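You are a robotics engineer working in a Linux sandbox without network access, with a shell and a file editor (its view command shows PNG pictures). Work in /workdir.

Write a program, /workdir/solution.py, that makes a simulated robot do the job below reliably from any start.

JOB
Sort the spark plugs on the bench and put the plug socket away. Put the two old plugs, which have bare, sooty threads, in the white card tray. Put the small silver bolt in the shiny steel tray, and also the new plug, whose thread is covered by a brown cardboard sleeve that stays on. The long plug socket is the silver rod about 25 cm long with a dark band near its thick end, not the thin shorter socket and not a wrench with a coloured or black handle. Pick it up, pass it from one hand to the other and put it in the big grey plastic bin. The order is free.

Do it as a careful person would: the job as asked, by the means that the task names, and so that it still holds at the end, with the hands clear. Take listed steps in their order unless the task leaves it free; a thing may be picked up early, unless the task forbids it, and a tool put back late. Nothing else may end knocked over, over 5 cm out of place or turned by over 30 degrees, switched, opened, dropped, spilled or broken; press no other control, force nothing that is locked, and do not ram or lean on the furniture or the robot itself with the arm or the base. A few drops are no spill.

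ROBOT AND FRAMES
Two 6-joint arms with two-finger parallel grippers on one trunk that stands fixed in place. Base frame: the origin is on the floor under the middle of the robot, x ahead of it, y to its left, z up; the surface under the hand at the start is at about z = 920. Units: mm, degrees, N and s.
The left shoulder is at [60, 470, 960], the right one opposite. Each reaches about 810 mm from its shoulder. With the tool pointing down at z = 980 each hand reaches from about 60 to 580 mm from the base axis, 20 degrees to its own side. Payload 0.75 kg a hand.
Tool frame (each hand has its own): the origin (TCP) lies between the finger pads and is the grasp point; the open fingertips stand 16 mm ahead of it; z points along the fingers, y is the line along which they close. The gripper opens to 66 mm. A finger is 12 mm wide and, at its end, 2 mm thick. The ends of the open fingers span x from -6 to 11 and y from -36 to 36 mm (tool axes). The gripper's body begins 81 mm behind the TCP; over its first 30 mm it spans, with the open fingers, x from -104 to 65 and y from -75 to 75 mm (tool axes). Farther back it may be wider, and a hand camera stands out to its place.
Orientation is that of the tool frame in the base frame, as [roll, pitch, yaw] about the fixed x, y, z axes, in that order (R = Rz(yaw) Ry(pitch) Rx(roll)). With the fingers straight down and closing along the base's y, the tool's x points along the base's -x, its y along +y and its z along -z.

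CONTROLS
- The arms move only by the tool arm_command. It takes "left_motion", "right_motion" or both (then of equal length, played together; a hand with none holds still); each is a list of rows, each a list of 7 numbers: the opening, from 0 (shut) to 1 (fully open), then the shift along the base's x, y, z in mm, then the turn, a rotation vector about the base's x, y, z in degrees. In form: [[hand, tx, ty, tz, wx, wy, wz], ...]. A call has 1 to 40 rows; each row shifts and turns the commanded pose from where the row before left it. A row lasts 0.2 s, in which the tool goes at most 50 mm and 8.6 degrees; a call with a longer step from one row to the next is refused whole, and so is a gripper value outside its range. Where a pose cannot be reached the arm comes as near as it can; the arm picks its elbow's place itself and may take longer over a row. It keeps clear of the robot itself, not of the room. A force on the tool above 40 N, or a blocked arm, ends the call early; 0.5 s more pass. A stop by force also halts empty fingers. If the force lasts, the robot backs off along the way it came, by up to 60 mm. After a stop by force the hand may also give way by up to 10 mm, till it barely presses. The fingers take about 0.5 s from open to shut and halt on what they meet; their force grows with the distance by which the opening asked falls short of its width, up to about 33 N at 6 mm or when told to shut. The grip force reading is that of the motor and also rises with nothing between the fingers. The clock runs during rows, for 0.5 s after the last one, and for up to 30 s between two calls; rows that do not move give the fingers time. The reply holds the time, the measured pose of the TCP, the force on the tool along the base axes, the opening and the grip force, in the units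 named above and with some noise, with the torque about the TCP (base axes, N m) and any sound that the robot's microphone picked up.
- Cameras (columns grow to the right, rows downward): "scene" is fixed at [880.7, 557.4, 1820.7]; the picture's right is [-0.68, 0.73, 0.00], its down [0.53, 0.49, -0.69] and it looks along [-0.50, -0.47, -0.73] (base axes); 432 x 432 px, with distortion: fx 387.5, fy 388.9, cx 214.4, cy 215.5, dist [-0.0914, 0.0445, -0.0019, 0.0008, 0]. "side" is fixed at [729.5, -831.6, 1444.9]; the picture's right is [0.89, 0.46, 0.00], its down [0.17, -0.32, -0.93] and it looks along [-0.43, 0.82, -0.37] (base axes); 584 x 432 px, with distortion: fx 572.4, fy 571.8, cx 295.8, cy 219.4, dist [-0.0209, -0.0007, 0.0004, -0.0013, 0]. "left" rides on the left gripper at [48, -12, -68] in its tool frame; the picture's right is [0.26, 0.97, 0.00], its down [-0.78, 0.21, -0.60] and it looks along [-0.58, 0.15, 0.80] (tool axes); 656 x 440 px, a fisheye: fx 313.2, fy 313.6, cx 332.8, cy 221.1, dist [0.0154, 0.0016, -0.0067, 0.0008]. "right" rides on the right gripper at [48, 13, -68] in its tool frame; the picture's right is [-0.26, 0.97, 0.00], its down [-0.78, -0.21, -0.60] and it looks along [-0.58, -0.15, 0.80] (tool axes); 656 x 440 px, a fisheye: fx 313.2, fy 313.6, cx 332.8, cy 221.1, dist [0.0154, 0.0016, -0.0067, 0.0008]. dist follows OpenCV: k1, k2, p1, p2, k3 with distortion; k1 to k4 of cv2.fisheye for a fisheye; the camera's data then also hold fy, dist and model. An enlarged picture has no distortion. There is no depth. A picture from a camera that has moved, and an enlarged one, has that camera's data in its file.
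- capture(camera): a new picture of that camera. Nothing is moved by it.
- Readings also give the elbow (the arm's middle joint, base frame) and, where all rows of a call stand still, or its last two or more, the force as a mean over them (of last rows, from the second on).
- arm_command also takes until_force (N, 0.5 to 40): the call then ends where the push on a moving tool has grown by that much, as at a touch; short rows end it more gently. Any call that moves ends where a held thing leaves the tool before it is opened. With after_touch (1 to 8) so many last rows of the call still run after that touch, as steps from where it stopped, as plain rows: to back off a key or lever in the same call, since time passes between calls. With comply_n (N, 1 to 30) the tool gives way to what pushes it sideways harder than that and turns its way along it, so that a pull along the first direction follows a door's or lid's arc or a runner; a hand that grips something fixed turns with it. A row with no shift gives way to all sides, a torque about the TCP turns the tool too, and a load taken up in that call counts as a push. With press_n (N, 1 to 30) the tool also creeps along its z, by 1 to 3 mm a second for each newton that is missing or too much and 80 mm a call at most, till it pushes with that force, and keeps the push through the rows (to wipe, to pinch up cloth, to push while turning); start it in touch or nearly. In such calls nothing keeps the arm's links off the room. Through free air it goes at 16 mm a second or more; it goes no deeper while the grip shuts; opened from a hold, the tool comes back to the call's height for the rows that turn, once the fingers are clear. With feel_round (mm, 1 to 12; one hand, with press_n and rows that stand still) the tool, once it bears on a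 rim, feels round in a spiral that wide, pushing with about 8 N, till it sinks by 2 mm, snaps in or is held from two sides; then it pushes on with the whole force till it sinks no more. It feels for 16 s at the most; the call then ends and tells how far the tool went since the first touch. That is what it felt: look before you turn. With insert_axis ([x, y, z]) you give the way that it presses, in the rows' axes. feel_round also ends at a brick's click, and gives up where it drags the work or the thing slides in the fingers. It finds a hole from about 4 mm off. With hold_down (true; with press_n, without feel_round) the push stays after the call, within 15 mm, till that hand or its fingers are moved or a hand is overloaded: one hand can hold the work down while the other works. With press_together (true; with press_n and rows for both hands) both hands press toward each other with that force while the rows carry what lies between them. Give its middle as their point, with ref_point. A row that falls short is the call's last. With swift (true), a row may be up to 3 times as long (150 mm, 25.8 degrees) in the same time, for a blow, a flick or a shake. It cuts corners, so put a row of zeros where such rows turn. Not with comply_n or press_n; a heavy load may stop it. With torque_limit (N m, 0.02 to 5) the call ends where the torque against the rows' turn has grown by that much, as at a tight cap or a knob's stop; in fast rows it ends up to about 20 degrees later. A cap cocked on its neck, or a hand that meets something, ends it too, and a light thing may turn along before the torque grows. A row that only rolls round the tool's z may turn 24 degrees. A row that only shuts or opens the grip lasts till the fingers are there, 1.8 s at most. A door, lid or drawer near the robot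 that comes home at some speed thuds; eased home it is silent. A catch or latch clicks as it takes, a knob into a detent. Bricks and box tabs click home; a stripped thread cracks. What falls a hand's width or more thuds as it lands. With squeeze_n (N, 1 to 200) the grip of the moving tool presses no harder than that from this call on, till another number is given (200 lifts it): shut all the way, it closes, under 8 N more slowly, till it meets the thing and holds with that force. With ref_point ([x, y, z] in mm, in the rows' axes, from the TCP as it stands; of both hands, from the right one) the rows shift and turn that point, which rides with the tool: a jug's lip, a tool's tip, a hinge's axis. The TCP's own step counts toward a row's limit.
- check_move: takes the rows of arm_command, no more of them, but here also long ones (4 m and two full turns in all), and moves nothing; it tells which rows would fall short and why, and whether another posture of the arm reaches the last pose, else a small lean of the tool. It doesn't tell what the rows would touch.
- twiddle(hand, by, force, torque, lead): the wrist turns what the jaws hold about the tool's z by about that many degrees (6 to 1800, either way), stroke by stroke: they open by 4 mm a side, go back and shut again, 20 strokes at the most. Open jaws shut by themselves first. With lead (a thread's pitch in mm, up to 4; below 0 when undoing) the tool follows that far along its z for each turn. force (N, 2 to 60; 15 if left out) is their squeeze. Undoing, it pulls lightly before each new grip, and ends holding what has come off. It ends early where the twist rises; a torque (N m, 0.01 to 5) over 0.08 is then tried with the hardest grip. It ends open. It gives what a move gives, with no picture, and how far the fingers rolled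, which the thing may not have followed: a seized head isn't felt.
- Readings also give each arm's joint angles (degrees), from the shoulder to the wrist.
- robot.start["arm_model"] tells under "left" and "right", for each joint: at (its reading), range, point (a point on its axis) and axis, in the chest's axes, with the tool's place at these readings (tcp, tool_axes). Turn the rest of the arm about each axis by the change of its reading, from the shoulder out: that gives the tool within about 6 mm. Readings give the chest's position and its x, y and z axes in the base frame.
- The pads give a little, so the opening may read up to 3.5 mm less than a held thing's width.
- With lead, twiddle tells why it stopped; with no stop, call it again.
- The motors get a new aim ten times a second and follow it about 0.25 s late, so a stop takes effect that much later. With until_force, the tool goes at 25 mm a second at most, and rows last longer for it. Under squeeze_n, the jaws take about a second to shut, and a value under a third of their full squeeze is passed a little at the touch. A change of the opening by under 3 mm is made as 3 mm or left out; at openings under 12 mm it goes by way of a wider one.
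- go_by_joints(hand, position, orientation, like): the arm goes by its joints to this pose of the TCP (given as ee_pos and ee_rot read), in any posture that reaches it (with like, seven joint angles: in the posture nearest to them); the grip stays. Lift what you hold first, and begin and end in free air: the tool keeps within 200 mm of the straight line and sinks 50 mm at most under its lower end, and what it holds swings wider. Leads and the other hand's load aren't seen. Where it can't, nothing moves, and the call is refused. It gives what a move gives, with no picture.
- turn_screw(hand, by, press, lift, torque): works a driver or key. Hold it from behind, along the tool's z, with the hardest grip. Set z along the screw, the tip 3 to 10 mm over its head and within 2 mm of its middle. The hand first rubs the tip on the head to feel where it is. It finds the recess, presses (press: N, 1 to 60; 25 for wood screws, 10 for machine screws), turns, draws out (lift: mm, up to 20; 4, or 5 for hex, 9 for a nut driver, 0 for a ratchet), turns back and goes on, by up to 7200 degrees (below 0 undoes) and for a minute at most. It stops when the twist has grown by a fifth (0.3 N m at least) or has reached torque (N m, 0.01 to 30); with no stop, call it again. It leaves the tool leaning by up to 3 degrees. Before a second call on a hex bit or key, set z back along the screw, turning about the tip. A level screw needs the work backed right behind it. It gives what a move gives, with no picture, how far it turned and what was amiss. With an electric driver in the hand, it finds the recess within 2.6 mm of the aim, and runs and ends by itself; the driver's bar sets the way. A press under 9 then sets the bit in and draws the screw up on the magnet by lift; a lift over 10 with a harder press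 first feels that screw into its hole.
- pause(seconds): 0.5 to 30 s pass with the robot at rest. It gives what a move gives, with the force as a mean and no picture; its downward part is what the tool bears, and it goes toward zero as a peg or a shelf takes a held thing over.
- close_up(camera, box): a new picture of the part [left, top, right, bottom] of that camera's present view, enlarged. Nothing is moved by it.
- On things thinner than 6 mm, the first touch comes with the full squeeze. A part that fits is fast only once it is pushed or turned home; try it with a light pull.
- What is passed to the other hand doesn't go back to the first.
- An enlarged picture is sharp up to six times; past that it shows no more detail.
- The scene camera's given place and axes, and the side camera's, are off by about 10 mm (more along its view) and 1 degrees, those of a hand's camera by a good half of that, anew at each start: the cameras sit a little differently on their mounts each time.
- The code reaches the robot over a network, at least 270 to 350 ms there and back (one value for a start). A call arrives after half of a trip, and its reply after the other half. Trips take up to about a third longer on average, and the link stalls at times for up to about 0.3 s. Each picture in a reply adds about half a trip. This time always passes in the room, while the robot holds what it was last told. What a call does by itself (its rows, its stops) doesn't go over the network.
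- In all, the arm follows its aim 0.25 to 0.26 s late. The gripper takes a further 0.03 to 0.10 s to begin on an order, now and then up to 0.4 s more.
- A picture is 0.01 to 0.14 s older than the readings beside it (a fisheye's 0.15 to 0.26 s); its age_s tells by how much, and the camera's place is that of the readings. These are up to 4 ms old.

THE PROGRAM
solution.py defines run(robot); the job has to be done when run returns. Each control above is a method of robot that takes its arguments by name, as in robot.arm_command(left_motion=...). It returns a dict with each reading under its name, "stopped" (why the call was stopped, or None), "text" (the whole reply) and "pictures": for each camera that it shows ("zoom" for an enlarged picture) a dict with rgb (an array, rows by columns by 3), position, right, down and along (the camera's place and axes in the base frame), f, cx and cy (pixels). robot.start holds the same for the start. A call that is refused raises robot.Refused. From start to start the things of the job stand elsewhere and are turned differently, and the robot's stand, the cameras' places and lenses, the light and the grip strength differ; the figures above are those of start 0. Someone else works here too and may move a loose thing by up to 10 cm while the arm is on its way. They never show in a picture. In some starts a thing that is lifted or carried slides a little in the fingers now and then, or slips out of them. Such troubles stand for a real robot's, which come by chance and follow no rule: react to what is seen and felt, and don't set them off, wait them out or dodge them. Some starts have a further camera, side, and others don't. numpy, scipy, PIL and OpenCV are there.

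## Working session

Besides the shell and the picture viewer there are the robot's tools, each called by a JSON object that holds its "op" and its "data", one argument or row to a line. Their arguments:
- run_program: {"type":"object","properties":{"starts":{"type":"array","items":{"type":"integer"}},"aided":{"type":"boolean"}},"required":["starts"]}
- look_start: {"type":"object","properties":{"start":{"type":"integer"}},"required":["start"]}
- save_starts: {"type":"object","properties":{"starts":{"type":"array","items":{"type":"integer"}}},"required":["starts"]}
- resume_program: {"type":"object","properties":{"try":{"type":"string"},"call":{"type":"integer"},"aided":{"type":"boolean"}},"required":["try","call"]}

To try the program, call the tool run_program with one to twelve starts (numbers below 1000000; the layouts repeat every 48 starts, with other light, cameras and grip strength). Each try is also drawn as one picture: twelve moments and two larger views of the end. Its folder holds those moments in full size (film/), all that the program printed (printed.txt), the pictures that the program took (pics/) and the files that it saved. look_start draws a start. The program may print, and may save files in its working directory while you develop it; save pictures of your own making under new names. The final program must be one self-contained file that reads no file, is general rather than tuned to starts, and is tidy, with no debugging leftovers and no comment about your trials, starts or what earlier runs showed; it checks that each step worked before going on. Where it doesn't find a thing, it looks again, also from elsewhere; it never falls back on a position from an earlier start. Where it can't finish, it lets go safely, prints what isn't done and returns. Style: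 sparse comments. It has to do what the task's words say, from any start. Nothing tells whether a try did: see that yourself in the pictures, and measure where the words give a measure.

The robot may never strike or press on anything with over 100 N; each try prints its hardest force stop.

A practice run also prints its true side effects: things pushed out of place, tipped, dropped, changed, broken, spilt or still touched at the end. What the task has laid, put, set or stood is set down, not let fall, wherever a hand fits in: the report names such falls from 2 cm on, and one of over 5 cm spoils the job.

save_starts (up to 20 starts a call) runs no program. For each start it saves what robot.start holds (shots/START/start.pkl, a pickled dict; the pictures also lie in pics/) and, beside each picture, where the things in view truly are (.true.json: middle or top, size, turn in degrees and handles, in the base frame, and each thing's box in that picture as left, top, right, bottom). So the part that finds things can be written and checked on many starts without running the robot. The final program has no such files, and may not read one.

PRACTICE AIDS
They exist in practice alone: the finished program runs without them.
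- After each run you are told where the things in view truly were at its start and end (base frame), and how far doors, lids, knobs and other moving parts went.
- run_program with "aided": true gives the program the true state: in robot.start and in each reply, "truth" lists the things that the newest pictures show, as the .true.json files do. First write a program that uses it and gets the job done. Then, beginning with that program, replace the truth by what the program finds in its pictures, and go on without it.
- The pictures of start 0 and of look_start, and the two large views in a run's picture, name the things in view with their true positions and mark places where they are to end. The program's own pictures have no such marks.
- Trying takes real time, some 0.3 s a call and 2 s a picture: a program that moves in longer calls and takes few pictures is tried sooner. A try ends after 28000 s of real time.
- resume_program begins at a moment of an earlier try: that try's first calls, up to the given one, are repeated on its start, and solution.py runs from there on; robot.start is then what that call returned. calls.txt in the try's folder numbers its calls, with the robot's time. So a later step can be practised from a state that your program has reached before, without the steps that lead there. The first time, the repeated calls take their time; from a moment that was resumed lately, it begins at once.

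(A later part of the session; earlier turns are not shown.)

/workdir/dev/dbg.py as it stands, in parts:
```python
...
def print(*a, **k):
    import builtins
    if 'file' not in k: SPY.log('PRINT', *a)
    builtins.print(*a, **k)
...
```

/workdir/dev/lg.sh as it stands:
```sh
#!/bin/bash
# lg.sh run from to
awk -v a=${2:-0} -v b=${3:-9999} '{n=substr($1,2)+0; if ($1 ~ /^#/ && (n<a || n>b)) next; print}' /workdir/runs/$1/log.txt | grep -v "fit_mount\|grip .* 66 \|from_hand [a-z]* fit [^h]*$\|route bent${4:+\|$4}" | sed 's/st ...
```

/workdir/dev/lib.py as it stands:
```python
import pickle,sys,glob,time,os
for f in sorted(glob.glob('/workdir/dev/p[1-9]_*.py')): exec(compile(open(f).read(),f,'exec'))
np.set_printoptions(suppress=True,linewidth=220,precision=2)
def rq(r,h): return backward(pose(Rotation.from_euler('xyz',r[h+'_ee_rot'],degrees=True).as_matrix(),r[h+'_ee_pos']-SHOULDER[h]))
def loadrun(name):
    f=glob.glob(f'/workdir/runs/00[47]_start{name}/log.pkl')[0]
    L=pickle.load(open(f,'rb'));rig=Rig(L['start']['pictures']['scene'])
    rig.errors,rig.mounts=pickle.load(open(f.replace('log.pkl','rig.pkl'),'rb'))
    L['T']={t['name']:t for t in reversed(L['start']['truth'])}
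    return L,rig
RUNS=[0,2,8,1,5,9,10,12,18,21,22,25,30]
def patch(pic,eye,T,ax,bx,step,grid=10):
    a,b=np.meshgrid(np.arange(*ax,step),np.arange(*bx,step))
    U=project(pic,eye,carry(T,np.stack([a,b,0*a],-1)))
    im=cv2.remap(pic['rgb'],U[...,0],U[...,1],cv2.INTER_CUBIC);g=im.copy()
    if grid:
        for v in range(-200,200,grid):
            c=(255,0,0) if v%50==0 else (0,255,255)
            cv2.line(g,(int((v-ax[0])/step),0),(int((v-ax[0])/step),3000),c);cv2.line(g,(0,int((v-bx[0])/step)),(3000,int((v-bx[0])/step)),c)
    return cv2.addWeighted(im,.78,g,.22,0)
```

{"op": "run_program", "data": {
  "starts": [1,10,2,22],
  "aided": true
}}

```text
start 1: the program ran to its end; ended at 372 s after 195 calls; force stops 1, the hardest at 40 N; side effects: none; picture: runs/019_start1/film.png
truly, at the start (base frame, mm): old number 1 spark plug middle [365.0, 101.0, 927.0], turned -90.0 degrees; white card tray middle [504.0, 68.0, 935.0], turned 92.0 degrees; old number 2 spark plug middle [385.0, 31.0, 927.0], turned -90.0 degrees; coil bolt middle [415.0, 184.0, 925.0], turned -90.0 degrees; steel parts tray middle [545.0, 344.0, 932.0], turned 71.0 degrees; new spark plug middle [365.0, 252.0, 927.0], turned -87.0 degrees; long spark plug socket middle [429.0, 425.0, 929.0], turned 0.0 degrees; parts bin middle [389.0, -165.0, 982.0], turned -157.0 degrees; cardboard plug sleeve middle [397.0, 251.0, 929.0], turned -87.0 degrees; number 2 plug box middle [610.0, -470.0, 932.0], turned 80.0 degrees; end flap middle [621.0, -408.0, 947.0], turned to 100.0 degrees (shut 0.0, open 170.0); cardboard plug sleeve middle [614.0, -304.0, 927.0], turned -150.0 degrees; end flap middle [669.0, -403.0, 953.0], turned to 130.0 degrees (shut 0.0, open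 170.0); cardboard plug sleeve middle [573.0, -230.0, 927.0], turned -80.0 degrees
truly, at the end (base frame, mm): old number 1 spark plug middle [484.0, 74.0, 931.0], turned 173.0 degrees; white card tray middle [501.0, 68.0, 935.0], turned 92.0 degrees; old number 2 spark plug middle [513.0, 69.0, 931.0], turned -5.0 degrees; coil bolt middle [560.0, 336.0, 929.0], turned -43.0 degrees; steel parts tray middle [544.0, 347.0, 932.0], turned 71.0 degrees; new spark plug middle [531.0, 351.0, 931.0], turned -15.0 degrees; long spark plug socket middle [384.0, -150.0, 968.0], turned -130.0 degrees; parts bin middle [389.0, -165.0, 982.0], turned -157.0 degrees; cardboard plug sleeve middle [541.0, 380.0, 933.0], turned -15.0 degrees; number 2 plug box middle [610.0, -470.0, 932.0], turned 80.0 degrees
truly, parts that move: end flap turns from 0 (shut) to 170 (open) degrees: 100 at the start, 100 to 100 on the way, 100 at the end; end flap turns from 0 (shut) to 170 (open) degrees: 130 at the start, 130 to 130 on the way, 130 at the end; end flap turns from 0 (shut) to 170 (open) degrees: 100 at the start, 100 to 100 on the way, 100 at the end
Setback: the left arm was stopped (stopped in row 1 (left hand): the force on the tool passed its limit at 40 N (the readings are from after the stop); the commanded pose is now the measured one).
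Done: the plugs and the bolt are in their trays, and the plug socket is in the bin.

start 10: the program ran to its end; ended at 334 s after 166 calls; force stops 0; side effects: none; picture: runs/019_start10/film.png
truly, at the start (base frame, mm): old number 1 spark plug middle [365.0, 101.0, 927.0], turned -90.0 degrees; white card tray middle [524.0, 141.0, 935.0], turned 70.0 degrees; old number 2 spark plug middle [385.0, 31.0, 927.0], turned -90.0 degrees; coil bolt middle [415.0, 184.0, 925.0], turned -90.0 degrees; steel parts tray middle [541.0, 349.0, 932.0], turned -5.0 degrees; new spark plug middle [365.0, 252.0, 927.0], turned -87.0 degrees; long spark plug socket middle [429.0, 425.0, 929.0], turned 0.0 degrees; parts bin middle [400.0, -82.0, 982.0], turned 84.0 degrees; cardboard plug sleeve middle [397.0, 251.0, 929.0], turned -87.0 degrees; number 2 plug box middle [610.0, -470.0, 932.0], turned 80.0 degrees; end flap middle [621.0, -408.0, 947.0], turned to 100.0 degrees (shut 0.0, open 170.0); cardboard plug sleeve middle [614.0, -304.0, 927.0], turned -150.0 degrees; end flap middle [669.0, -403.0, 953.0], turned to 130.0 degrees (shut 0.0, open 170.0); cardboard plug sleeve middle [573.0, -230.0, 927.0], turned -80.0 degrees
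truly, at the end (base frame, mm): old number 1 spark plug middle [517.0, 152.0, 931.0], turned 161.0 degrees; white card tray middle [525.0, 140.0, 935.0], turned 70.0 degrees; old number 2 spark plug middle [539.0, 141.0, 931.0], turned -25.0 degrees; coil bolt middle [543.0, 337.0, 929.0], turned 164.0 degrees; steel parts tray middle [541.0, 348.0, 932.0], turned -5.0 degrees; new spark plug middle [545.0, 364.0, 931.0], turned 89.0 degrees; long spark plug socket middle [414.0, -92.0, 967.0], turned 82.0 degrees; parts bin middle [400.0, -82.0, 982.0], turned 84.0 degrees; cardboard plug sleeve middle [514.0, 367.0, 933.0], turned 89.0 degrees; number 2 plug box middle [610.0, -470.0, 932.0], turned 80.0 degrees
truly, parts that move: end flap turns from 0 (shut) to 170 (open) degrees: 100 at the start, 100 to 100 on the way, 100 at the end; end flap turns from 0 (shut) to 170 (open) degrees: 130 at the start, 130 to 130 on the way, 130 at the end; end flap turns from 0 (shut) to 170 (open) degrees: 100 at the start, 100 to 100 on the way, 100 at the end; blue ratchet square drive turns from 0 (shut) to 360 (open) degrees: 0 at the start, 0 to 0 on the way, 0 at the end; blue ratchet reverse lever turns from -25 (shut) to 25 (open) degrees: 25 at the start, 25 to 25 on the way, 25 at the end
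Done: the plugs and the bolt are in their trays, and the plug socket is in the bin.

start 2: the program ran to its end; ended at 468 s after 259 calls; force stops 7, the hardest at 40 N; side effects: none; picture: runs/019_start2/film.png
truly, at the start (base frame, mm): old number 1 spark plug middle [465.0, 1.0, 927.0], turned -90.0 degrees; white card tray middle [629.0, -33.0, 935.0], turned -79.0 degrees; old number 2 spark plug middle [485.0, -69.0, 927.0], turned -90.0 degrees; coil bolt middle [515.0, 84.0, 925.0], turned -90.0 degrees; steel parts tray middle [647.0, 305.0, 932.0], turned -102.0 degrees; new spark plug middle [465.0, 152.0, 927.0], turned -87.0 degrees; long spark plug socket middle [529.0, 325.0, 929.0], turned 0.0 degrees; parts bin middle [550.0, -220.0, 982.0], turned -90.0 degrees; cardboard plug sleeve middle [497.0, 151.0, 929.0], turned -87.0 degrees
truly, at the end (base frame, mm): old number 1 spark plug middle [476.0, -10.0, 927.0], turned 48.0 degrees; white card tray middle [629.0, -33.0, 935.0], turned -79.0 degrees; old number 2 spark plug middle [491.0, -88.0, 927.0], turned -80.0 degrees; coil bolt middle [631.0, 306.0, 929.0], turned 124.0 degrees; steel parts tray middle [645.0, 305.0, 932.0], turned -103.0 degrees; new spark plug middle [663.0, 300.0, 931.0], turned -9.0 degrees; long spark plug socket middle [531.0, -219.0, 970.0], turned -76.0 degrees; parts bin middle [550.0, -220.0, 982.0], turned -90.0 degrees
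truly, parts that move: end flap turns from 0 (shut) to 170 (open) degrees: 100 at the start, 100 to 100 on the way, 100 at the end; end flap turns from 0 (shut) to 170 (open) degrees: 100 at the start, 100 to 100 on the way, 100 at the end; end flap turns from 0 (shut) to 170 (open) degrees: 130 at the start, 130 to 130 on the way, 130 at the end; blue ratchet reverse lever turns from -25 (shut) to 25 (open) degrees: 25 at the start, 25 to 25 on the way, 25 at the end
Setback: the left arm was stopped (stopped in row 9 (left hand): the force on the tool passed its limit at 40 N (the readings are from after the stop); the commanded pose is now the measured one).
Setback: the left arm was stopped (stopped in row 12 (left hand): the force on the tool passed its limit at 40 N (the readings are from after the stop); the commanded pose is now the measured one).
Setback: the left arm was stopped (stopped in row 8 (left hand): the force on the tool passed its limit at 40 N (the readings are from after the stop); the commanded pose is now the measured one).
Setback: the left arm was stopped (stopped in row 15 (left hand): the force on the tool passed its limit at 40 N (the readings are from after the stop); the commanded pose is now the measured one).
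Setback: the left arm was stopped (stopped in row 16 (left hand): the force on the tool passed its limit at 40 N (the readings are from after the stop); the commanded pose is now the measured one).
Setback: the left arm was stopped (stopped in row 7 (left hand): the force on the tool passed its limit at 40 N (the readings are from after the stop); the commanded pose is now the measured one).
Setback: the left arm was stopped (stopped in row 9 (left hand): the force on the tool passed its limit at 40 N (the readings are from after the stop); the commanded pose is now the measured one).
Setback: the left arm was stopped (stopped in row 14 (left hand): the held thing left the tool; the commanded pose is now the measured one).
Not done: the old plug isn't known to be in the white tray.
Not done: the old plug isn't known to be in the white tray.

start 22: the program ran to its end; ended at 459 s after 219 calls; force stops 0; side effects: none; picture: runs/019_start22/film.png
truly, at the start (base frame, mm): old number 1 spark plug middle [465.0, 1.0, 927.0], turned -90.0 degrees; white card tray middle [650.0, -21.0, 935.0], turned 175.0 degrees; old number 2 spark plug middle [485.0, -69.0, 927.0], turned -90.0 degrees; coil bolt middle [515.0, 84.0, 925.0], turned -90.0 degrees; steel parts tray middle [635.0, 254.0, 932.0], turned -175.0 degrees; new spark plug middle [465.0, 152.0, 927.0], turned -87.0 degrees; long spark plug socket middle [529.0, 325.0, 929.0], turned 0.0 degrees; parts bin middle [506.0, -258.0, 982.0], turned 175.0 degrees; cardboard plug sleeve middle [497.0, 151.0, 929.0], turned -87.0 degrees
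truly, at the end (base frame, mm): old number 1 spark plug middle [638.0, -5.0, 931.0], turned -73.0 degrees; white card tray middle [647.0, -18.0, 935.0], turned 175.0 degrees; old number 2 spark plug middle [625.0, -16.0, 940.0], turned 1.0 degrees; coil bolt middle [634.0, 239.0, 929.0], turned -111.0 degrees; steel parts tray middle [635.0, 254.0, 932.0], turned -175.0 degrees; new spark plug middle [633.0, 269.0, 931.0], turned -80.0 degrees; long spark plug socket middle [502.0, -237.0, 968.0], turned 176.0 degrees; parts bin middle [506.0, -258.0, 982.0], turned 175.0 degrees
truly, parts that move: end flap turns from 0 (shut) to 170 (open) degrees: 100 at the start, 100 to 100 on the way, 100 at the end; end flap turns from 0 (shut) to 170 (open) degrees: 100 at the start, 100 to 100 on the way, 100 at the end; end flap turns from 0 (shut) to 170 (open) degrees: 130 at the start, 130 to 130 on the way, 130 at the end
Setback: the right arm was stopped (stopped in row 1 (right hand): the held thing left the tool; the commanded pose is now the measured one).
The old plug was set down in the white tray, but doesn't show clearly there.
Done: the plugs and the bolt are in their trays, and the plug socket is in the bin.
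```

```bash
cd /workdir; dev/lg.sh 019_start2 60 400 'search\|face_bin\|locate' | head -150
```

```text
#60 106s approach left bolt cost 4.4 [-5 -26 0 -13 4 -13 98 2 -3 -5] miss [-1.2 -1 0.3]
#62 110s grip left 15 pad [513.3 77.5 925.1]
#63 112s grip left 0 pad [512.3 78.3 923.5]
#65 115s check_hold left w 10.5 held err[1 3 -0] slope 90/81 
#65 115s route heights [52 52 44 45 47 58 52 46 55] 
#67 120s from_hand left fit 0.89 0.7mm 0.1deg held err[1 2 0] slope 90/81 
#70 126s approach left steel tray cost 0.1 [0 -13 100 0 1 -15] miss [0.5 -1.3 0.2]
#70 126s check_hold left w 10.5 held err[1 3 0] slope 91/80 
#72 129s grip left 22 pad [626.1 305.5 927.7]
#86 158s approach left old plug cost 30.7 [-20 -42 0 -20 -14 -20 -9 45 14 9] miss [0.6 -0.1 2.8]
#88 161s grip left 22 pad [472.6 -69.1 930.3]
#89 162s grip left 0 pad [473.3 -68.7 928.4]
#91 166s check_hold left w 8.8 held err[-6 1 -0] slope 90/93 
#91 166s route heights [50 48 54 53 53 63 66 61 66 73 72 63] 
#94 178s from_hand left fit 0.68 0.8mm 0.1deg held err[-2 6 -2] slope 81/103 
#100 187s approach left white tray cost 21.3 [-16 16 21 7 -10 8] miss [-1.5 -3.4 -0 ]
#100 187s check_hold left w 8.8 held err[-3 6 -2] slope 80/103 
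#101 189s !! ['row 9 (left hand): F 40 N; the commanded'] elbows 31.7 92.4
#101 189s PRINT Setback: the left arm was stopped (row 9 (left hand): F 40 N).
#105 198s reset left [-1.3 -1 -20.9] was [-0.8 0.3 -22.4] time: 197.9 left_ee_pos: [623.4, 8.1, 977.3] left_ee_rot: [1
#114 198s route heights [68 68 63 71 76] 
#115 209s !! ['row 12 (left hand): F 40 N; the commande'] elbows 31.1 92.4
#115 209s PRINT Setback: the left arm was stopped (row 12 (left hand): F 40 N).
#117 212s reset left [1.1 -2.1 -20.1] was [2 -2 -22.4] time: 212.4 left_ee_pos: [627.0, 4.7, 1090.6] left_ee_rot: [
#126 212s route heights [155 112 83 75 88 79] 
#129 231s from_hand left fit 0.59 0.8mm 0.1deg held err[0 6 2] slope 110/71 
#132 238s approach left white tray cost 23.4 [-15 -20 -9 50 20 3] miss [-2 0.8 0.3]
#132 238s check_hold left w 8.8 held err[0 6 1] slope 111/70 
#133 240s !! ['row 8 (left hand): F 40 N; the commanded'] elbows 32.0 92.4
#133 240s PRINT Setback: the left arm was stopped (row 8 (left hand): F 40 N).
#135 246s !! ['row 15 (left hand): F 40 N; the commande'] elbows 32.1 92.4
#135 246s PRINT Setback: the left arm was stopped (row 15 (left hand): F 40 N).
#137 253s !! ['row 16 (left hand): F 40 N; the commande'] elbows 34.7 92.4
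#137 253s PRINT Setback: the left arm was stopped (row 16 (left hand): F 40 N).
#139 257s !! ['row 7 (left hand): F 40 N; the commanded'] elbows 30.5 92.4
#139 257s PRINT Setback: the left arm was stopped (row 7 (left hand): F 40 N).
#146 270s reset left [-1.5 -1.6 -21.3] was [0 -0.2 -20.7] time: 270.0 left_ee_pos: [595.0, -0.5, 1007.5] left_ee_rot: 
#156 270s from_hand left fit 0.61 4.2mm 0.2deg held err[3 7 3] slope 110/69 
#165 270s route heights [89 83 63 64 58 54 51 51] 
#166 286s !! ['row 9 (left hand): F 40 N; the commanded'] elbows 30.8 92.4
#166 286s PRINT Setback: the left arm was stopped (row 9 (left hand): F 40 N).
#168 289s reset left [-0.1 -2.4 -17.8] was [1.5 -1.6 -20.8] time: 289.0 left_ee_pos: [598.2, -4.2, 1078.4] left_ee_rot: 
#178 289s from_hand left fit 0.78 0.9mm 0.3deg held err[3 7 -1] slope 104/75 
#187 289s route heights [142 110 99 89 79 70 61 53 54 56 49 52 55 49 44 53] 
#190 320s from_hand left fit 0.63 0.9mm 0.4deg held err[-5 -3 -4] slope 90/81 
#193 326s approach left bench cost 2.8 [0 -0 -16 -33 -1 -15] miss [-0 -1.9 0.1]
#193 326s check_hold left w 8.8 held err[-5 -3 -4] slope 90/81 
#195 330s grip left 22 pad [479.1 -89 932.1]
#207 350s approach left plug socket cost 1.9 [-25 0 0 0] miss [1 1 -0.5]
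#209 354s grip left 0 pad [531.7 299 919.9]
#211 357s check_hold left w 11.2 held err[-1 2 1] slope 90/91 
#211 357s route heights [63 100 118 143 149 161 152 145 102 96 100] 
#212 365s route heights [273 270 263 256 249 241 231 220 207 199 196 180 139] 
#214 372s check_hold left w 11.2 held err[-2 -2 1] slope 92/88 
#216 376s grip right 0 pad [500.1 83 1017.1]
#217 378s grip left 50 pad [546 73.5 1023.7]
#220 383s route heights [114 119 142 161 175 186 194 201 207 214 221 229 240 251 265 272] 
#221 392s check_hold right w 14.3 held err[-3 -1 -3] slope 93/88 
#221 392s route heights [104 90 76 88 126 123 140 170 162 164] 
#224 399s from_hand right fit 0.78 0.3mm 0.1deg held err[-4 1 3] slope 90/96 
#226 403s approach right bin cost 0.2 [1 0 0 -0 1 -2 1] miss [0.1 0.6 2 ]
#226 403s check_hold right w 14.3 held err[-4 2 2] slope 90/96 
#228 407s grip right 25 pad [512.1 -220.8 964.4]
#229 410s truth moved long spark plug socket [532.0, -219.0, 975.0] [531.0, -219.0, 970.0] -76.0 tilt 107 hands [248.5, 469.6, 1197.5] [514.4, -220.9, 981.1]
#241 439s approach left old plug cost 28.9 [-12 -49 0 8 -17 -17 20 -6 -3 15] miss [-1.3 -0.7 -1.2]
#243 444s grip left 0 pad [461.5 -2.3 926.8]
#244 446s truth moved old number 1 spark plug [465.0, 1.0, 927.0] [471.0, -4.0, 927.0] -92.0 tilt 92 hands [450.2, -3.0, 937.6] [244.7, -471.0, 1195.3]
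#245 447s check_hold left w 8.8 held err[2 1 -1] slope 91/90 
#245 447s route heights [49 51 56 56 75 73 74 79 54 65 70 69 60] 
#246 453s !! ['row 14 (left hand): the held thing left the tool'] elbows 50.7 91.4
#246 453s PRINT Setback: the left arm was stopped (row 14 (left hand): the held thing left the tool).
#247 456s grip left 22 pad [508.4 -11.4 975.3]
#249 458s reset left [-0.9 0.5 -19.1] was [-1 0.1 -22.3] time: 458.2 left_ee_pos: [502.2, -5.7, 991.9] left_ee_rot: [
#259 463s PRINT Not done: the old plug isn't known to be in the white tray.
#259 463s PRINT Not done: the old plug isn't known to be in the white tray.
#259 463s end cpu 87 wall 889
```

```bash
cd /workdir; dev/lg.sh 019_start22 70 400 'search\|face_bin\|locate' | head -70; echo; dev/lg.sh 019_start1 0 400 'search\|face_bin\|locate\|from_hand\|check_hold' | grep -B6 -A6 '!!'; sed -n '101p;115p' runs/019_start2/calls.txt | cut -c1-600; awk '$1>=90 && $1<=170' runs/019_start2/force.txt
```

```text
#70 129s from_hand left fit 0.43 5.6mm 0.7deg held err[1 -4 1] slope 87/85 
#71 129s route heights [51 53 46] 
#74 136s approach left steel tray cost 0.3 [-4 -18 6 -2 -4 -2] miss [-1.2 -1.3 -2.1]
#74 136s check_hold left w 10.4 held err[1 -4 1] slope 87/85 
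#76 138s grip left 22 pad [628.2 240.9 926.7]
#83 160s route heights [273 269 261 252 243 232 221 209 195 181 183 184 199 180 119 91] 
#91 177s approach right old plug cost 32.1 [-28 -41 0 17 -9 14 -6 50 15 6] miss [-0.4 -1.6 0.3]
#93 180s grip right 22 pad [440.5 4.2 929.4]
#94 181s grip right 0 pad [441.6 4.3 927.5]
#96 185s check_hold right w 8.8 held err[-2 -4 -0] slope 90/93 
#96 185s route heights [47 48 49 60 63 66 61 61] 
#98 190s from_hand right fit 0.55 2.3mm 0.4deg held err[-4 -6 -1] slope 83/100 
#100 194s approach right white tray cost 17.9 [-11 15 18 10 -7 9] miss [-0.3 2.1 -1.3]
#100 194s check_hold right w 8.8 held err[-3 -6 -1] slope 83/100 
#102 197s grip right 22 pad [615.2 -3.7 937.9]
#103 199s truth moved old number 1 spark plug [637.0, -4.0, 943.0] [638.0, -5.0, 931.0] -74.0 tilt 93 hands [242.9, 467.6, 1196.1] [609.2, -17.9, 946.2]
#108 210s route heights [135 138 129 107 89 81] 
#115 230s approach right old plug cost 15.7 [-11 -45 0 2 -22 1 41 -5 -4 12] miss [0.3 1.7 2.1]
#117 235s grip right 0 pad [480.9 -63.3 925 ]
#118 236s truth moved old number 2 spark plug [485.0, -69.0, 927.0] [491.0, -71.0, 927.0] -93.0 tilt 92 hands [242.0, 467.7, 1196.8] [477.0, -73.3, 940.1]
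#119 238s check_hold right w 10.0 held err[-3 -5 -19] slope 90/92 
#119 238s route heights [46 45 70 71 108 88 87 87 60] 
#120 241s !! ['row 1 (right hand): the held thing left the tool'] elbows 91.5 75.3
#120 241s PRINT Setback: the right arm was stopped (row 1 (right hand): the held thing left the tool).
#121 243s grip right 22 pad [481 -64.4 946.6]
#123 246s reset right [-2.6 -0.5 -13.6] was [-2.4 -0.9 -13.9] time: 246.1 left_ee_pos: [242.1, 467.7, 1196.7] left_ee_rot:
#123 246s route heights [76 123 172 172 162 166 168 186 202 218 231 244 255 265 273 273] 
#143 282s approach left plug socket cost 5.6 [-25 2 180 -14] miss [-0.6 -0.2 1.6]
#145 285s grip left 23 pad [532.3 304.9 923.9]
#146 286s grip left 0 pad [530.8 304.4 922.4]
#148 290s check_hold left w 11.2 held err[0 -4 1] slope 90/90 
#148 290s route heights [67 102 118 165 170 158 150 115 93 106 123] 
#152 307s check_hold left w 11.2 held err[-3 -5 4] slope 88/91 
#153 310s grip right 0 pad [481.7 31.7 1034.3]
#154 311s grip left 50 pad [526.9 17.7 1040.3]
#158 322s check_hold right w 14.4 held err[-4 -7 -4] slope 89/92 
#158 322s route heights [109 97 119 133 159 210 190 198 176 163 163 172] 
#161 331s from_hand right fit 0.84 1.4mm 0.3deg held err[-5 -2 2] slope 90/91 
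#162 331s route heights [168 175 198 213 213 214 239] 
#164 337s from_hand right fit 0.82 1.2mm 0.2deg held err[-3 -4 3] slope 72/109 
#165 337s route heights [217 208 210 204 183 163 172] 
#167 344s approach right bin cost 2.2 [4 0 0 0 2 -5 -30] miss [1.3 0.5 0 ]
#167 344s check_hold right w 14.0 held err[-6 -3 3] slope 90/92 
#169 348s grip right 25 pad [511.6 -212.5 967.4]
#170 350s truth moved long spark plug socket [505.0, -239.0, 976.0] [502.0, -238.0, 968.0] 176.0 tilt 108 hands [244.2, 468.4, 1195.4] [508.3, -221.1, 984.7]
#177 362s look_at [511 -229] 1 
#188 395s approach left old plug cost 19.1 [-8 -44 0 -20 -19 1 -38 2 -7 10] miss [1.2 1.3 -0.2]
#190 398s grip left 22 pad [488.4 -76.8 930.2]
#191 400s grip left 0 pad [487.6 -77 927.9]
#195 407s check_hold left w 12.8 held err[-9 -5 -1] slope 90/90 
#195 407s route heights [52 51 51 62 65 69 66 73 64] 
#201 422s from_hand left fit 0.70 2.1mm 0.5deg held err[-7 -3 -2] slope 83/97 
#207 431s approach left white tray cost 13.7 [-19 0 -40 3 -7 10] miss [0.1 3.2 -7.6]
#207 431s check_hold left w 12.8 held err[-7 -2 -2] slope 83/97 
#210 434s grip left 24 pad [628.1 -3 942.7]
#211 437s truth moved old number 2 spark plug [626.0, -10.0, 943.0] [625.0, -16.0, 941.0] 2.0 tilt 75 hands [618.5, 1.0, 957.4] [242.9, -468.7, 1190.4]
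#218 452s look_at [633 -8] 1 
#218 452s PRINT The old plug was set down in the white tray, but doesn't show clearly there.
#219 459s PRINT Done: the plugs and the bolt are in their trays, and the plug socket is in the bin.
#219 459s end cpu 92 wall 815

#116 216s route heights [47 46 53 51 50 58 58 67 67 68 69 71 64 66 69 72 66 61 56 65] 
#122 232s approach left white tray cost 2.9 [6 14 168 4 -11 -0] miss [-0.5 -1.2 0.8]
#124 236s grip left 24 pad [485.9 70.6 932 ]
#125 237s truth moved old number 1 spark plug [488.0, 74.0, 934.0] [484.0, 74.0, 931.0] 174.0 tilt 93 hands [490.3, 81.7, 949.4] [244.0, -470.8, 1191.4]
#138 258s approach left plug socket cost 1.9 [-25 -0 0 -0] miss [0.3 -1.6 -2.5]
#140 261s grip left 0 pad [430 405 920.6]
#141 262s !! ['row 1 (left hand): F 40 N; the commanded'] elbows 105.7 92.6
#141 262s PRINT Setback: the left arm was stopped (row 1 (left hand): F 40 N).
#142 264s truth moved long spark plug socket [426.0, 425.0, 930.0] [432.0, 425.0, 930.0] 4.0 tilt 90 hands [426.3, 403.3, 937.1] [244.0, -470.8, 1191.4]
#142 264s grip left 40 pad [425.9 404.8 920.9]
#146 270s reset left [0.5 0.6 -5.9] was [-0 1.5 -4.2] time: 270.3 left_ee_pos: [426.8, 402.4, 1016.2] left_ee_rot:
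#164 296s approach left plug socket cost 1.9 [-25 -0 0 0] miss [0.3 -0.7 -2.1]
#166 299s grip left 0 pad [431.6 402.4 920.5]
101 189.1 s arm_command
115 209.0 s arm_command
90 left 60.2 43.9 0.0 57.7 -38.2 44.5 82.5 -4.5 7.8 9.2
91 left 60.2 43.1 0.0 54.2 -34.8 49.1 78.1 0.0 1.2 -10.2
92 left 35.9 47.4 0.0 44.5 18.7 38.6 -37.4 -26.3 18.5 -5.6
93 left 35.9 53.2 0.0 34.5 17.3 42.6 -35.6 -31.1 20.7 -5.9
96 left 35.9 53.6 0.0 33.9 19.9 43.1 -35.5 -8.4 5.2 0.5
97 left 35.9 53.6 0.0 33.8 19.4 43.1 -35.6 -14.2 10.3 -0.5
98 left 35.9 53.6 0.0 33.8 19.4 43.1 -35.6 -12.7 8.9 -0.8
99 left 35.9 53.6 0.0 33.8 19.4 43.1 -35.6 -12.4 7.9 -0.5
100 left 35.8 53.7 0.0 33.8 19.4 43.1 -35.6 -10.6 8.4 0.1
101 left 35.8 53.7 0.0 31.7 19.5 39.4 -37.8 6.7 -5.5 2.6
103 left 35.8 53.7 0.0 31.6 18.4 44.7 -34.5 -24.0 16.3 -6.5
104 left 35.8 53.6 0.0 34.5 18.4 43.0 -34.7 21.9 -16.2 4.3
115 left 35.6 48.0 0.0 31.1 22.5 38.5 -39.4 3.0 -1.4 1.8
127 left 39.6 41.8 0.0 53.4 6.6 37.0 -63.8 13.9 -10.7 -4.2
128 left 42.3 50.1 0.0 35.2 -4.1 48.3 -74.7 -26.8 23.3 -7.0
131 left 42.3 50.2 0.0 35.0 -4.4 48.3 -74.4 -23.0 21.5 -6.7
132 left 42.3 50.2 0.0 33.9 -4.8 49.9 -74.0 -26.3 24.0 -8.1
133 left 42.3 50.3 0.0 32.0 -5.4 43.8 -73.4 17.1 -15.9 5.4
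135 left 42.3 50.1 0.0 32.1 -5.1 45.5 -73.8 -19.0 17.7 -8.1
137 left 42.2 49.7 0.0 34.7 -4.6 44.0 -73.8 -23.4 19.4 -8.3
139 left 42.2 49.7 0.0 30.5 -4.6 45.0 -74.0 15.8 -13.7 6.7
141 left 42.2 49.3 0.0 33.3 -4.2 49.4 -74.4 -13.3 11.5 -3.1
142 left 42.2 49.4 0.0 34.3 -5.2 48.5 -73.7 7.1 -6.0 6.2
143 left 42.2 49.4 0.0 34.4 -5.2 48.5 -73.7 6.5 -4.5 6.8
144 left 42.2 49.4 0.0 34.4 -5.2 48.4 -73.7 4.8 -3.0 4.7
145 left 42.2 49.4 0.0 34.5 -5.2 48.4 -73.7 3.9 -2.4 5.5
166 left 42.1 46.8 0.0 30.8 -4.5 46.4 -74.6 -21.9 20.5 -9.5
```

```bash
cd /workdir/dev; cat exp_fric2.py; cat tp2.py
```

```text
def run(robot):
    np.set_printoptions(suppress=True, linewidth=200, precision=1)
    rig = Rig(robot.start['pictures']['scene'])
    out = open('exp.txt', 'w')
    def P(*a): print(*a, file=out, flush=True)
    for hand in SIDE:
        arm = Arm(robot, hand, rig)
        A, B = np.array([0, 22, 66, 0, 45, 0.]), np.array([0, 43, 26, 0, 55, 0.])
        def radial(r):
            T = forward(arm.q)[0]; w = T[:3, 3] - WRIST * T[:3, 2]
            return np.dot(r[hand + '_ft_force'], w) / length(w)
        def cmd(aims, **k):
            rows, last = [], forward(arm.aim)[0]
            for aim in aims:
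                T = forward(aim)[0]; c = steps_between(last, T, 48, 8.3)
                rows += [[1.0, *map(float, between(last, T) / c)]] * c; last = T
            for i in range(0, len(rows), 40):
                r = robot.arm_command(**{hand + '_motion': rows[i:i + 40]}, **k); arm.read(r)
                if r['stopped']:
                    return r
            arm.aim = aims[-1]
            return r
        def absolute(q):
            T = forward(q)[0]
            r = robot.go_by_joints(hand=hand, position=(T[:3, 3] + SHOULDER[hand]).tolist(), like=list(arm.posture),
                orientation=Rotation.from_matrix(T[:3, :3]).as_euler('xyz', degrees=True).tolist())
            arm.read(r); arm.aim = q
            return r
        def home():
            for k in range(6):
                r = absolute(A)
                if not r['stopped']: return k
                P('   home stopped at', arm.q)
        home()
        def rep(name, r, t): P(hand, name, 'ended', arm.q[1:3], 'F %.0f' % radial(r), (r['stopped'] or '')[:90], '%.0fs' % (r['time'] - t))
        def out_():
            home(); return cmd(list(np.linspace(A, B, 9)[1:]))['time']
        for n in (8, 30):
            t = out_(); rep('plain in %d' % n, cmd(list(np.linspace(B, A, n + 1)[1:])), t)
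        t = out_(); F = []
        for q in np.linspace(B, A, 11)[1:7]:
            r = absolute(q); F.append('%.0f:%.0f%s' % (arm.q[2], radial(r), '!' if r['stopped'] else ''))
        P(hand, 'joint steps', *F, '%.0fs' % (r['time'] - t))
        for n, hold, back in ((10, 2, 0.8), (10, 1, 0.8), (6, 2, 0.8), (16, 2, 0.8), (10, 2, 0.3), (10, 2, 1.5)):
            t = out_(); aims = []
            steps = np.linspace(B, A, n + 1)
            for low, high in zip(steps, steps[1:]):
                if low[2] > 48: break
                up, down = arm.lags_at(low)
                for s_, e_ in ((low[1] - (up[1] + down[1]) / 2, low[2] - down[2] - back), (high[1] - down[1], low[2] - down[2] - back),
                               (high[1] - (up[1] + down[1]) / 2, low[2] - down[2] - back), (high[1] - (up[1] + down[1]) / 2, high[2] - up[2])):
                    a = (low + high) / 2; a[1:3] = s_, e_; aims += [a] * hold
            rep('zigzag %d %d %.1f' % (n, hold, back), cmd(aims), t)
        home()
exec(open('tplan.py').read().split("if __name__")[0])
import types
class FA:
    def __init__(s,h,rig): s.hand,s.rig,s.q,s.grasp,s.width=h,rig,PARKED,None,66
    tool=Arm.tool; obstacles=Arm.obstacles
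def job(s):
    j=Job.__new__(Job);j.rng=np.random.default_rng(0);j.rig=Rig(load(s)['pictures']['scene'])
    j.planner,j.bench=Planner(j.rig,j.rng),Bench(j.rng);j.bench.things=world(s)
    j.arms={h:FA(h,j.rig) for h in SIDE};j.receiver=None
    j.planner.edge=j.bench.edge=min(t.place[0] for t in j.bench.things if t.kind is OLD_PLUG)-75
    j.pick_up=lambda t,p,r: setattr(j,'last',p)
    return j
def el(j,h,tools): return min(j.rig.joints(h,T)[2] for T in tools)
def rt(j,h,a,b,g,op=20):
    try: R=np.array(j.planner.route(h,j.rig.joints(h,a),j.rig.joints(h,b),op,j.bench.obstacles()+j.arms[OTHER[h]].obstacles(),g))
    except Trouble: return 'NOWAY'
    return 'h%d,e%d'%((j.rig.tool(h,R)[:,2,3]-BENCH).max(),R[:,2].min())
for s in map(int,sys.argv[2:]):
    j=job(s);o=[];t0=time.time()
    for t in sorted(j.bench.unsorted(),key=lambda t:ORDER.index(t.kind)):
        if ('r' if t.kind is SOCKET else 'p') not in sys.argv[1]:
            if t.kind is not SOCKET: j.bench.things.remove(t)
            continue
        j.fetch(t);p=j.last;h=p.grasp.hand;home=j.bench.first(t.kind.home);j.bench.things.remove(t)
        if t.kind is SOCKET:
            m=j.planner.plan_receiving(p.grasp,home,j.bench.obstacles());k=OTHER[h]
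            put=j.planner.plan_put(m.grasp,home,j.bench.obstacles())
            if m.way is None: o.append('ROD FAIL');continue
            a=rt(j,h,p.way[1],m.way[0],p.grasp);j.arms[h].q=j.rig.joints(h,m.way[0]);b=rt(j,k,j.rig.tool(k,PARKED),backed(m.way[1],70),None,66);j.arms[h].q=PARKED
            o.append('rod %s %.1f [%s] meet %.1f %s e%d/%d [%s] bin %.1f %s e%d [%s]'%(h[0],p.cost-m.cost,a,m.cost,(m.X-[0,0,BENCH,0,0,0,0]).round().astype(int),el(j,h,m.way[:1]),el(j,k,m.way[1:]),b,put.cost,put.X.round().astype(int),el(j,k,put.way),rt(j,k,m.way[1],put.way[1],m.grasp)))
            continue
        if len(p.X)<5: o.append('%s ASIDE %.0f'%(h[0],p.cost));continue
        put=j.planner.plan_put(p.grasp,home,j.bench.obstacles());X=put.X
        o.append('%s %.1f p%d r%d e%d>r%d sl%d up%d e%d[%s]'%(h[0],p.cost,p.X[1],p.X[3],el(j,h,p.way),X[3],X[4],max(X[5],0),el(j,h,put.way[1:]),rt(j,h,p.way[1],put.way[1],p.grasp)))
        t.place=np.r_[carry(home.frame,[[X[0],X[1],0]])[0,:2],home.place[2]+X[2]];t.within=home;j.bench.things.append(t)
    print(s,' | '.join(o).replace('  ',' ').replace('  ',' '),'%.0fs'%(time.time()-t0),flush=True)
```

```bash
cd /workdir; awk '$1>=136 && $1<=146' runs/019_start1/force.txt; awk '$1>=164 && $1<=169' runs/019_start1/force.txt; ls runs/*/force.txt; cat > /tmp/f.py <<'E'
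import numpy as np,glob
import matplotlib; 
E
python3 - <<'E'
import numpy as np,glob
for f in sorted(glob.glob('/workdir/runs/*/force.txt')):
    R=[l.split() for l in open(f)]
    for h in('left','right'):
        A=np.array([[float(x) for x in r[2:]] for r in R if r[1]==h])
        if not len(A): continue
        F=np.linalg.norm(A[:,7:10],axis=1);e=A[:,3]
        print(f.split('/')[3],h,' '.join('%s:%s'%(lo,'%.0f(%d)'%(F[(e>=lo)&(e<hi)].max(),((e>=lo)&(e<hi)).sum()) if ((e>=lo)&(e<hi)).any() else '-') for lo,hi in zip([20,30,36,42,48,55,65,80,100],[30,36,42,48,55,65,80,100,180])))
E
```

```text
138 left 8.2 6.1 0.0 102.2 4.7 71.9 101.3 -13.8 1.1 -4.2
139 left 8.1 7.3 0.0 105.0 4.2 67.4 101.5 4.5 -0.8 18.3
140 left 8.1 7.0 0.0 105.4 4.2 66.8 101.5 4.7 1.5 26.4
141 left 8.3 6.7 0.0 105.7 4.0 66.5 101.3 6.7 -1.0 -1.0
143 left 8.3 6.7 0.0 105.7 4.2 67.5 101.3 -3.2 0.5 -1.2
144 left 7.9 5.1 0.0 103.0 5.7 71.9 101.3 1.9 -1.0 -9.5
145 left 7.5 2.9 0.0 94.7 5.3 82.4 100.7 0.5 0.2 -7.9
164 left 8.0 6.3 0.0 101.8 5.0 71.9 99.8 16.3 -1.6 0.4
165 left 8.1 7.5 0.0 104.7 4.8 67.3 100.3 7.2 0.4 16.3
166 left 8.3 7.5 0.0 104.8 4.5 67.2 100.5 4.3 0.5 22.8
167 left 8.3 7.3 0.0 105.1 4.6 67.3 100.2 -3.1 1.2 20.3
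168 left 7.9 6.2 0.0 102.2 4.7 71.8 100.3 0.4 -1.2 -11.5
169 left 19.5 19.2 0.0 112.3 110.9 71.0 137.1 11.4 -3.2 -11.4
runs/013_start0/force.txt
runs/013_start22/force.txt
runs/014_start1/force.txt
runs/014_start10/force.txt
runs/014_start12/force.txt
runs/014_start18/force.txt
runs/014_start2/force.txt
runs/014_start22/force.txt
runs/015_start1/force.txt
runs/015_start10/force.txt
runs/015_start12/force.txt
runs/015_start18/force.txt
runs/018_start10/force.txt
runs/018_start12/force.txt
runs/019_start1/force.txt
runs/019_start10/force.txt
runs/019_start2/force.txt
runs/019_start22/force.txt
013_start0 left 20:- 30:- 36:- 42:- 48:32(6) 55:28(19) 65:23(22) 80:20(22) 100:19(13)
013_start0 right 20:- 30:- 36:- 42:- 48:26(6) 55:- 65:22(8) 80:19(8) 100:-
013_start22 left 20:- 30:- 36:- 42:- 48:27(4) 55:25(16) 65:22(6) 80:19(11) 100:-
013_start22 right 20:- 30:- 36:- 42:- 48:- 55:19(1) 65:19(1) 80:14(4) 100:-
014_start1 left 20:- 30:- 36:33(3) 42:7(2) 48:32(3) 55:25(25) 65:21(27) 80:20(27) 100:19(13)
014_start1 right 20:- 30:- 36:- 42:- 48:- 55:31(17) 65:23(14) 80:23(27) 100:-
014_start10 left 20:- 30:- 36:- 42:- 48:- 55:26(23) 65:24(35) 80:18(19) 100:19(10)
014_start10 right 20:35(4) 30:39(6) 36:38(11) 42:13(6) 48:11(1) 55:28(4) 65:22(2) 80:16(6) 100:-
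014_start12 left 20:- 30:- 36:36(4) 42:18(3) 48:33(16) 55:30(33) 65:26(25) 80:16(6) 100:-
014_start12 right 20:- 30:- 36:34(4) 42:33(5) 48:31(22) 55:30(10) 65:26(5) 80:33(12) 100:13(2)
014_start18 left 20:- 30:- 36:- 42:- 48:- 55:26(18) 65:34(45) 80:20(14) 100:20(9)
014_start18 right 20:- 30:- 36:- 42:- 48:- 55:- 65:20(1) 80:14(3) 100:-
014_start2 left 20:- 30:39(8) 36:34(6) 42:- 48:35(7) 55:30(42) 65:26(14) 80:16(6) 100:16(6)
014_start2 right 20:37(4) 30:38(4) 36:35(4) 42:29(2) 48:35(32) 55:30(15) 65:26(20) 80:21(23) 100:-
014_start22 left 20:- 30:- 36:- 42:- 48:27(9) 55:30(53) 65:23(32) 80:20(79) 100:15(20)
014_start22 right 20:- 30:- 36:37(4) 42:20(2) 48:29(36) 55:27(32) 65:23(51) 80:22(57) 100:15(29)
015_start1 left 20:- 30:- 36:- 42:- 48:22(17) 55:24(12) 65:25(28) 80:20(27) 100:17(9)
015_start1 right 20:36(5) 30:36(11) 36:35(3) 42:- 48:9(9) 55:28(2) 65:22(8) 80:16(7) 100:16(2)
015_start10 left 20:- 30:- 36:- 42:- 48:25(4) 55:29(18) 65:23(27) 80:20(19) 100:21(13)
015_start10 right 20:11(1) 30:36(7) 36:38(11) 42:- 48:27(3) 55:23(1) 65:23(4) 80:18(4) 100:-
015_start12 left 20:- 30:36(3) 36:35(21) 42:30(18) 48:33(31) 55:30(15) 65:21(9) 80:23(16) 100:-
015_start12 right 20:- 30:- 36:- 42:- 48:9(1) 55:25(2) 65:23(13) 80:13(8) 100:-
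015_start18 left 20:- 30:- 36:- 42:- 48:21(5) 55:23(18) 65:21(21) 80:24(50) 100:14(11)
015_start18 right 20:- 30:- 36:7(1) 42:13(2) 48:13(4) 55:9(2) 65:22(9) 80:16(8) 100:-
018_start10 left 20:- 30:- 36:- 42:- 48:- 55:- 65:21(2) 80:20(66) 100:20(110)
018_start10 right 20:- 30:- 36:- 42:- 48:- 55:22(1) 65:23(1) 80:18(4) 100:-
018_start12 left 20:9(2) 30:- 36:2(1) 42:- 48:8(1) 55:19(1) 65:12(6) 80:17(3) 100:-
018_start12 right 20:- 30:- 36:- 42:- 48:- 55:- 65:22(2) 80:14(4) 100:-
019_start1 left 20:- 30:- 36:- 42:- 48:26(5) 55:30(27) 65:23(21) 80:23(22) 100:27(25)
019_start1 right 20:- 30:- 36:- 42:- 48:31(6) 55:31(5) 65:27(6) 80:16(5) 100:-
019_start10 left 20:- 30:- 36:- 42:9(2) 48:26(4) 55:29(21) 65:24(20) 80:23(21) 100:25(10)
019_start10 right 20:- 30:- 36:- 42:32(1) 48:33(12) 55:30(7) 65:23(2) 80:17(5) 100:-
019_start2 left 20:- 30:38(23) 36:- 42:33(5) 48:31(20) 55:27(26) 65:24(22) 80:20(9) 100:-
019_start2 right 20:- 30:- 36:- 42:- 48:27(3) 55:30(10) 65:25(2) 80:16(5) 100:-
019_start22 left 20:- 30:- 36:35(13) 42:29(7) 48:31(29) 55:29(15) 65:23(9) 80:21(21) 100:-
019_start22 right 20:- 30:32(3) 36:14(3) 42:- 48:23(12) 55:26(5) 65:22(19) 80:12(7) 100:-
```

```bash
cd /workdir; dev/lg.sh 019_start22 195 220 'search\|face_bin'; ls runs/019_start22 | grep 'v2[01]' | tr '\n' ' '; cd dev; python3 vw.py 019_start22 201 202 212 213 218
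```

```text
#195 407s check_hold left w 12.8 held err[-9 -5 -1] slope 90/90 
#195 407s route heights [52 51 51 62 65 69 66 73 64] 
#201 422s from_hand left fit 0.70 2.1mm 0.5deg held err[-7 -3 -2] slope 83/97 
#202 422s locate white tray[651 -10 -5] err[4 8] 0.86 shown 0.79 moved 4 
#207 431s approach left white tray cost 13.7 [-19 0 -40 3 -7 10] miss [0.1 3.2 -7.6]
#207 431s check_hold left w 12.8 held err[-7 -2 -2] slope 83/97 
#210 434s grip left 24 pad [628.1 -3 942.7]
#211 437s truth moved old number 2 spark plug [626.0, -10.0, 943.0] [625.0, -16.0, 941.0] 2.0 tilt 75 hands [618.5, 1.0, 957.4] [242.9, -468.7, 1190.4]
#216 447s locate white tray[650 -10 -4] err[3 8] 0.78 shown 1.00 moved 1 
#216 447s locate old plug[636 8 -19] err[-2 13] 0.22 shown 0.18 in moved 17 
#218 452s look_at [633 -8] 1 
#218 452s locate old plug[639 14 -35] err[1 19] 0.34 shown 0.30 in moved 23 
#218 452s PRINT The old plug was set down in the white tray, but doesn't show clearly there.
#219 459s PRINT Done: the plugs and the bolt are in their trays, and the plug socket is in the bin.
#219 459s end cpu 92 wall 815
v201_left.pkl v202_scene.pkl v215_left.pkl v216_scene.pkl v218_left.pkl Traceback (most recent call last):
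  File "/workdir/dev/vw.py", line 24, in <module>
    save('/tmp/v.png',[marked(lv(f'/workdir/runs/{sys.argv[1]}/v{int(n):03d}_*.pkl')) for n in sys.argv[2:]])
                              ~~^^^^^^^^^^^^^^^^^^^^^^^^^^^^^^^^^^^^^^^^^^^^^^^^^^^^
  File "/workdir/dev/vw.py", line 6, in lv
    d=pickle.load(open(glob.glob(path)[0] if '*' in path else path,'rb'));p=d['pic'];p['rgb']=cv2.imdecode(p['rgb'],1)
                       ~~~~~~~~~~~~~~~^^^
IndexError: list index out of range
```

```bash
cd /workdir/dev; cat vw.py; python3 vw.py 019_start22 201 202 216 218
```

```text
exec(open('lib.py').read())
KINDS={k.name:k for k in WANTED}
NAMES={OLD_PLUG:['old number 1 spark plug','old number 2 spark plug'],NEW_PLUG:['new spark plug'],BOLT:['coil bolt'],SOCKET:['long spark plug socket'],WHITE_TRAY:['white card tray'],STEEL_TRAY:['steel parts tray'],BIN:['parts bin']}
YAW={OLD_PLUG:90,NEW_PLUG:87,BOLT:90,SOCKET:90,WHITE_TRAY:0,STEEL_TRAY:0,BIN:-90}
def lv(path):
    d=pickle.load(open(glob.glob(path)[0] if '*' in path else path,'rb'));p=d['pic'];p['rgb']=cv2.imdecode(p['rgb'],1)
    seen=cv2.imdecode(d['seen'],0);p['covered']=seen>0;v=View(p,d['eye']);d['view']=v
    b=Bench(np.random.default_rng(0))
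    for n,pl,w in d['things']: b.things.append(Thing(KINDS[n],pl))
    for t,(n,pl,w) in zip(b.things,d['things']): t.within=b.first(KINDS[w]) if w else None
    d['bench']=b
    return d
def save(name,ims,cols=2):
    h=max(i.shape[0] for i in ims);w=max(i.shape[1] for i in ims)
    ims=[np.pad(i,((0,h-i.shape[0]),(0,w-i.shape[1]),(0,0))) for i in ims]
    while len(ims)%cols: ims.append(ims[0]*0)
    cv2.imwrite(name,np.vstack([np.hstack(ims[i:i+cols]) for i in range(0,len(ims),cols)])[...,::-1])
def marked(d):
    v=d['view'];im=v.picture['rgb'].copy();im[v.seen==0]=im[v.seen==0]//2+np.uint8([0,0,60])
    for t in d['bench'].things:
        cv2.polylines(im,[cv2.convexHull(v.pixels(t.hull()).astype(np.int32))],True,(0,255,0),1)
    return im
if __name__=='__main__' and len(sys.argv)>2:
    save('/tmp/v.png',[marked(lv(f'/workdir/runs/{sys.argv[1]}/v{int(n):03d}_*.pkl')) for n in sys.argv[2:]])
```

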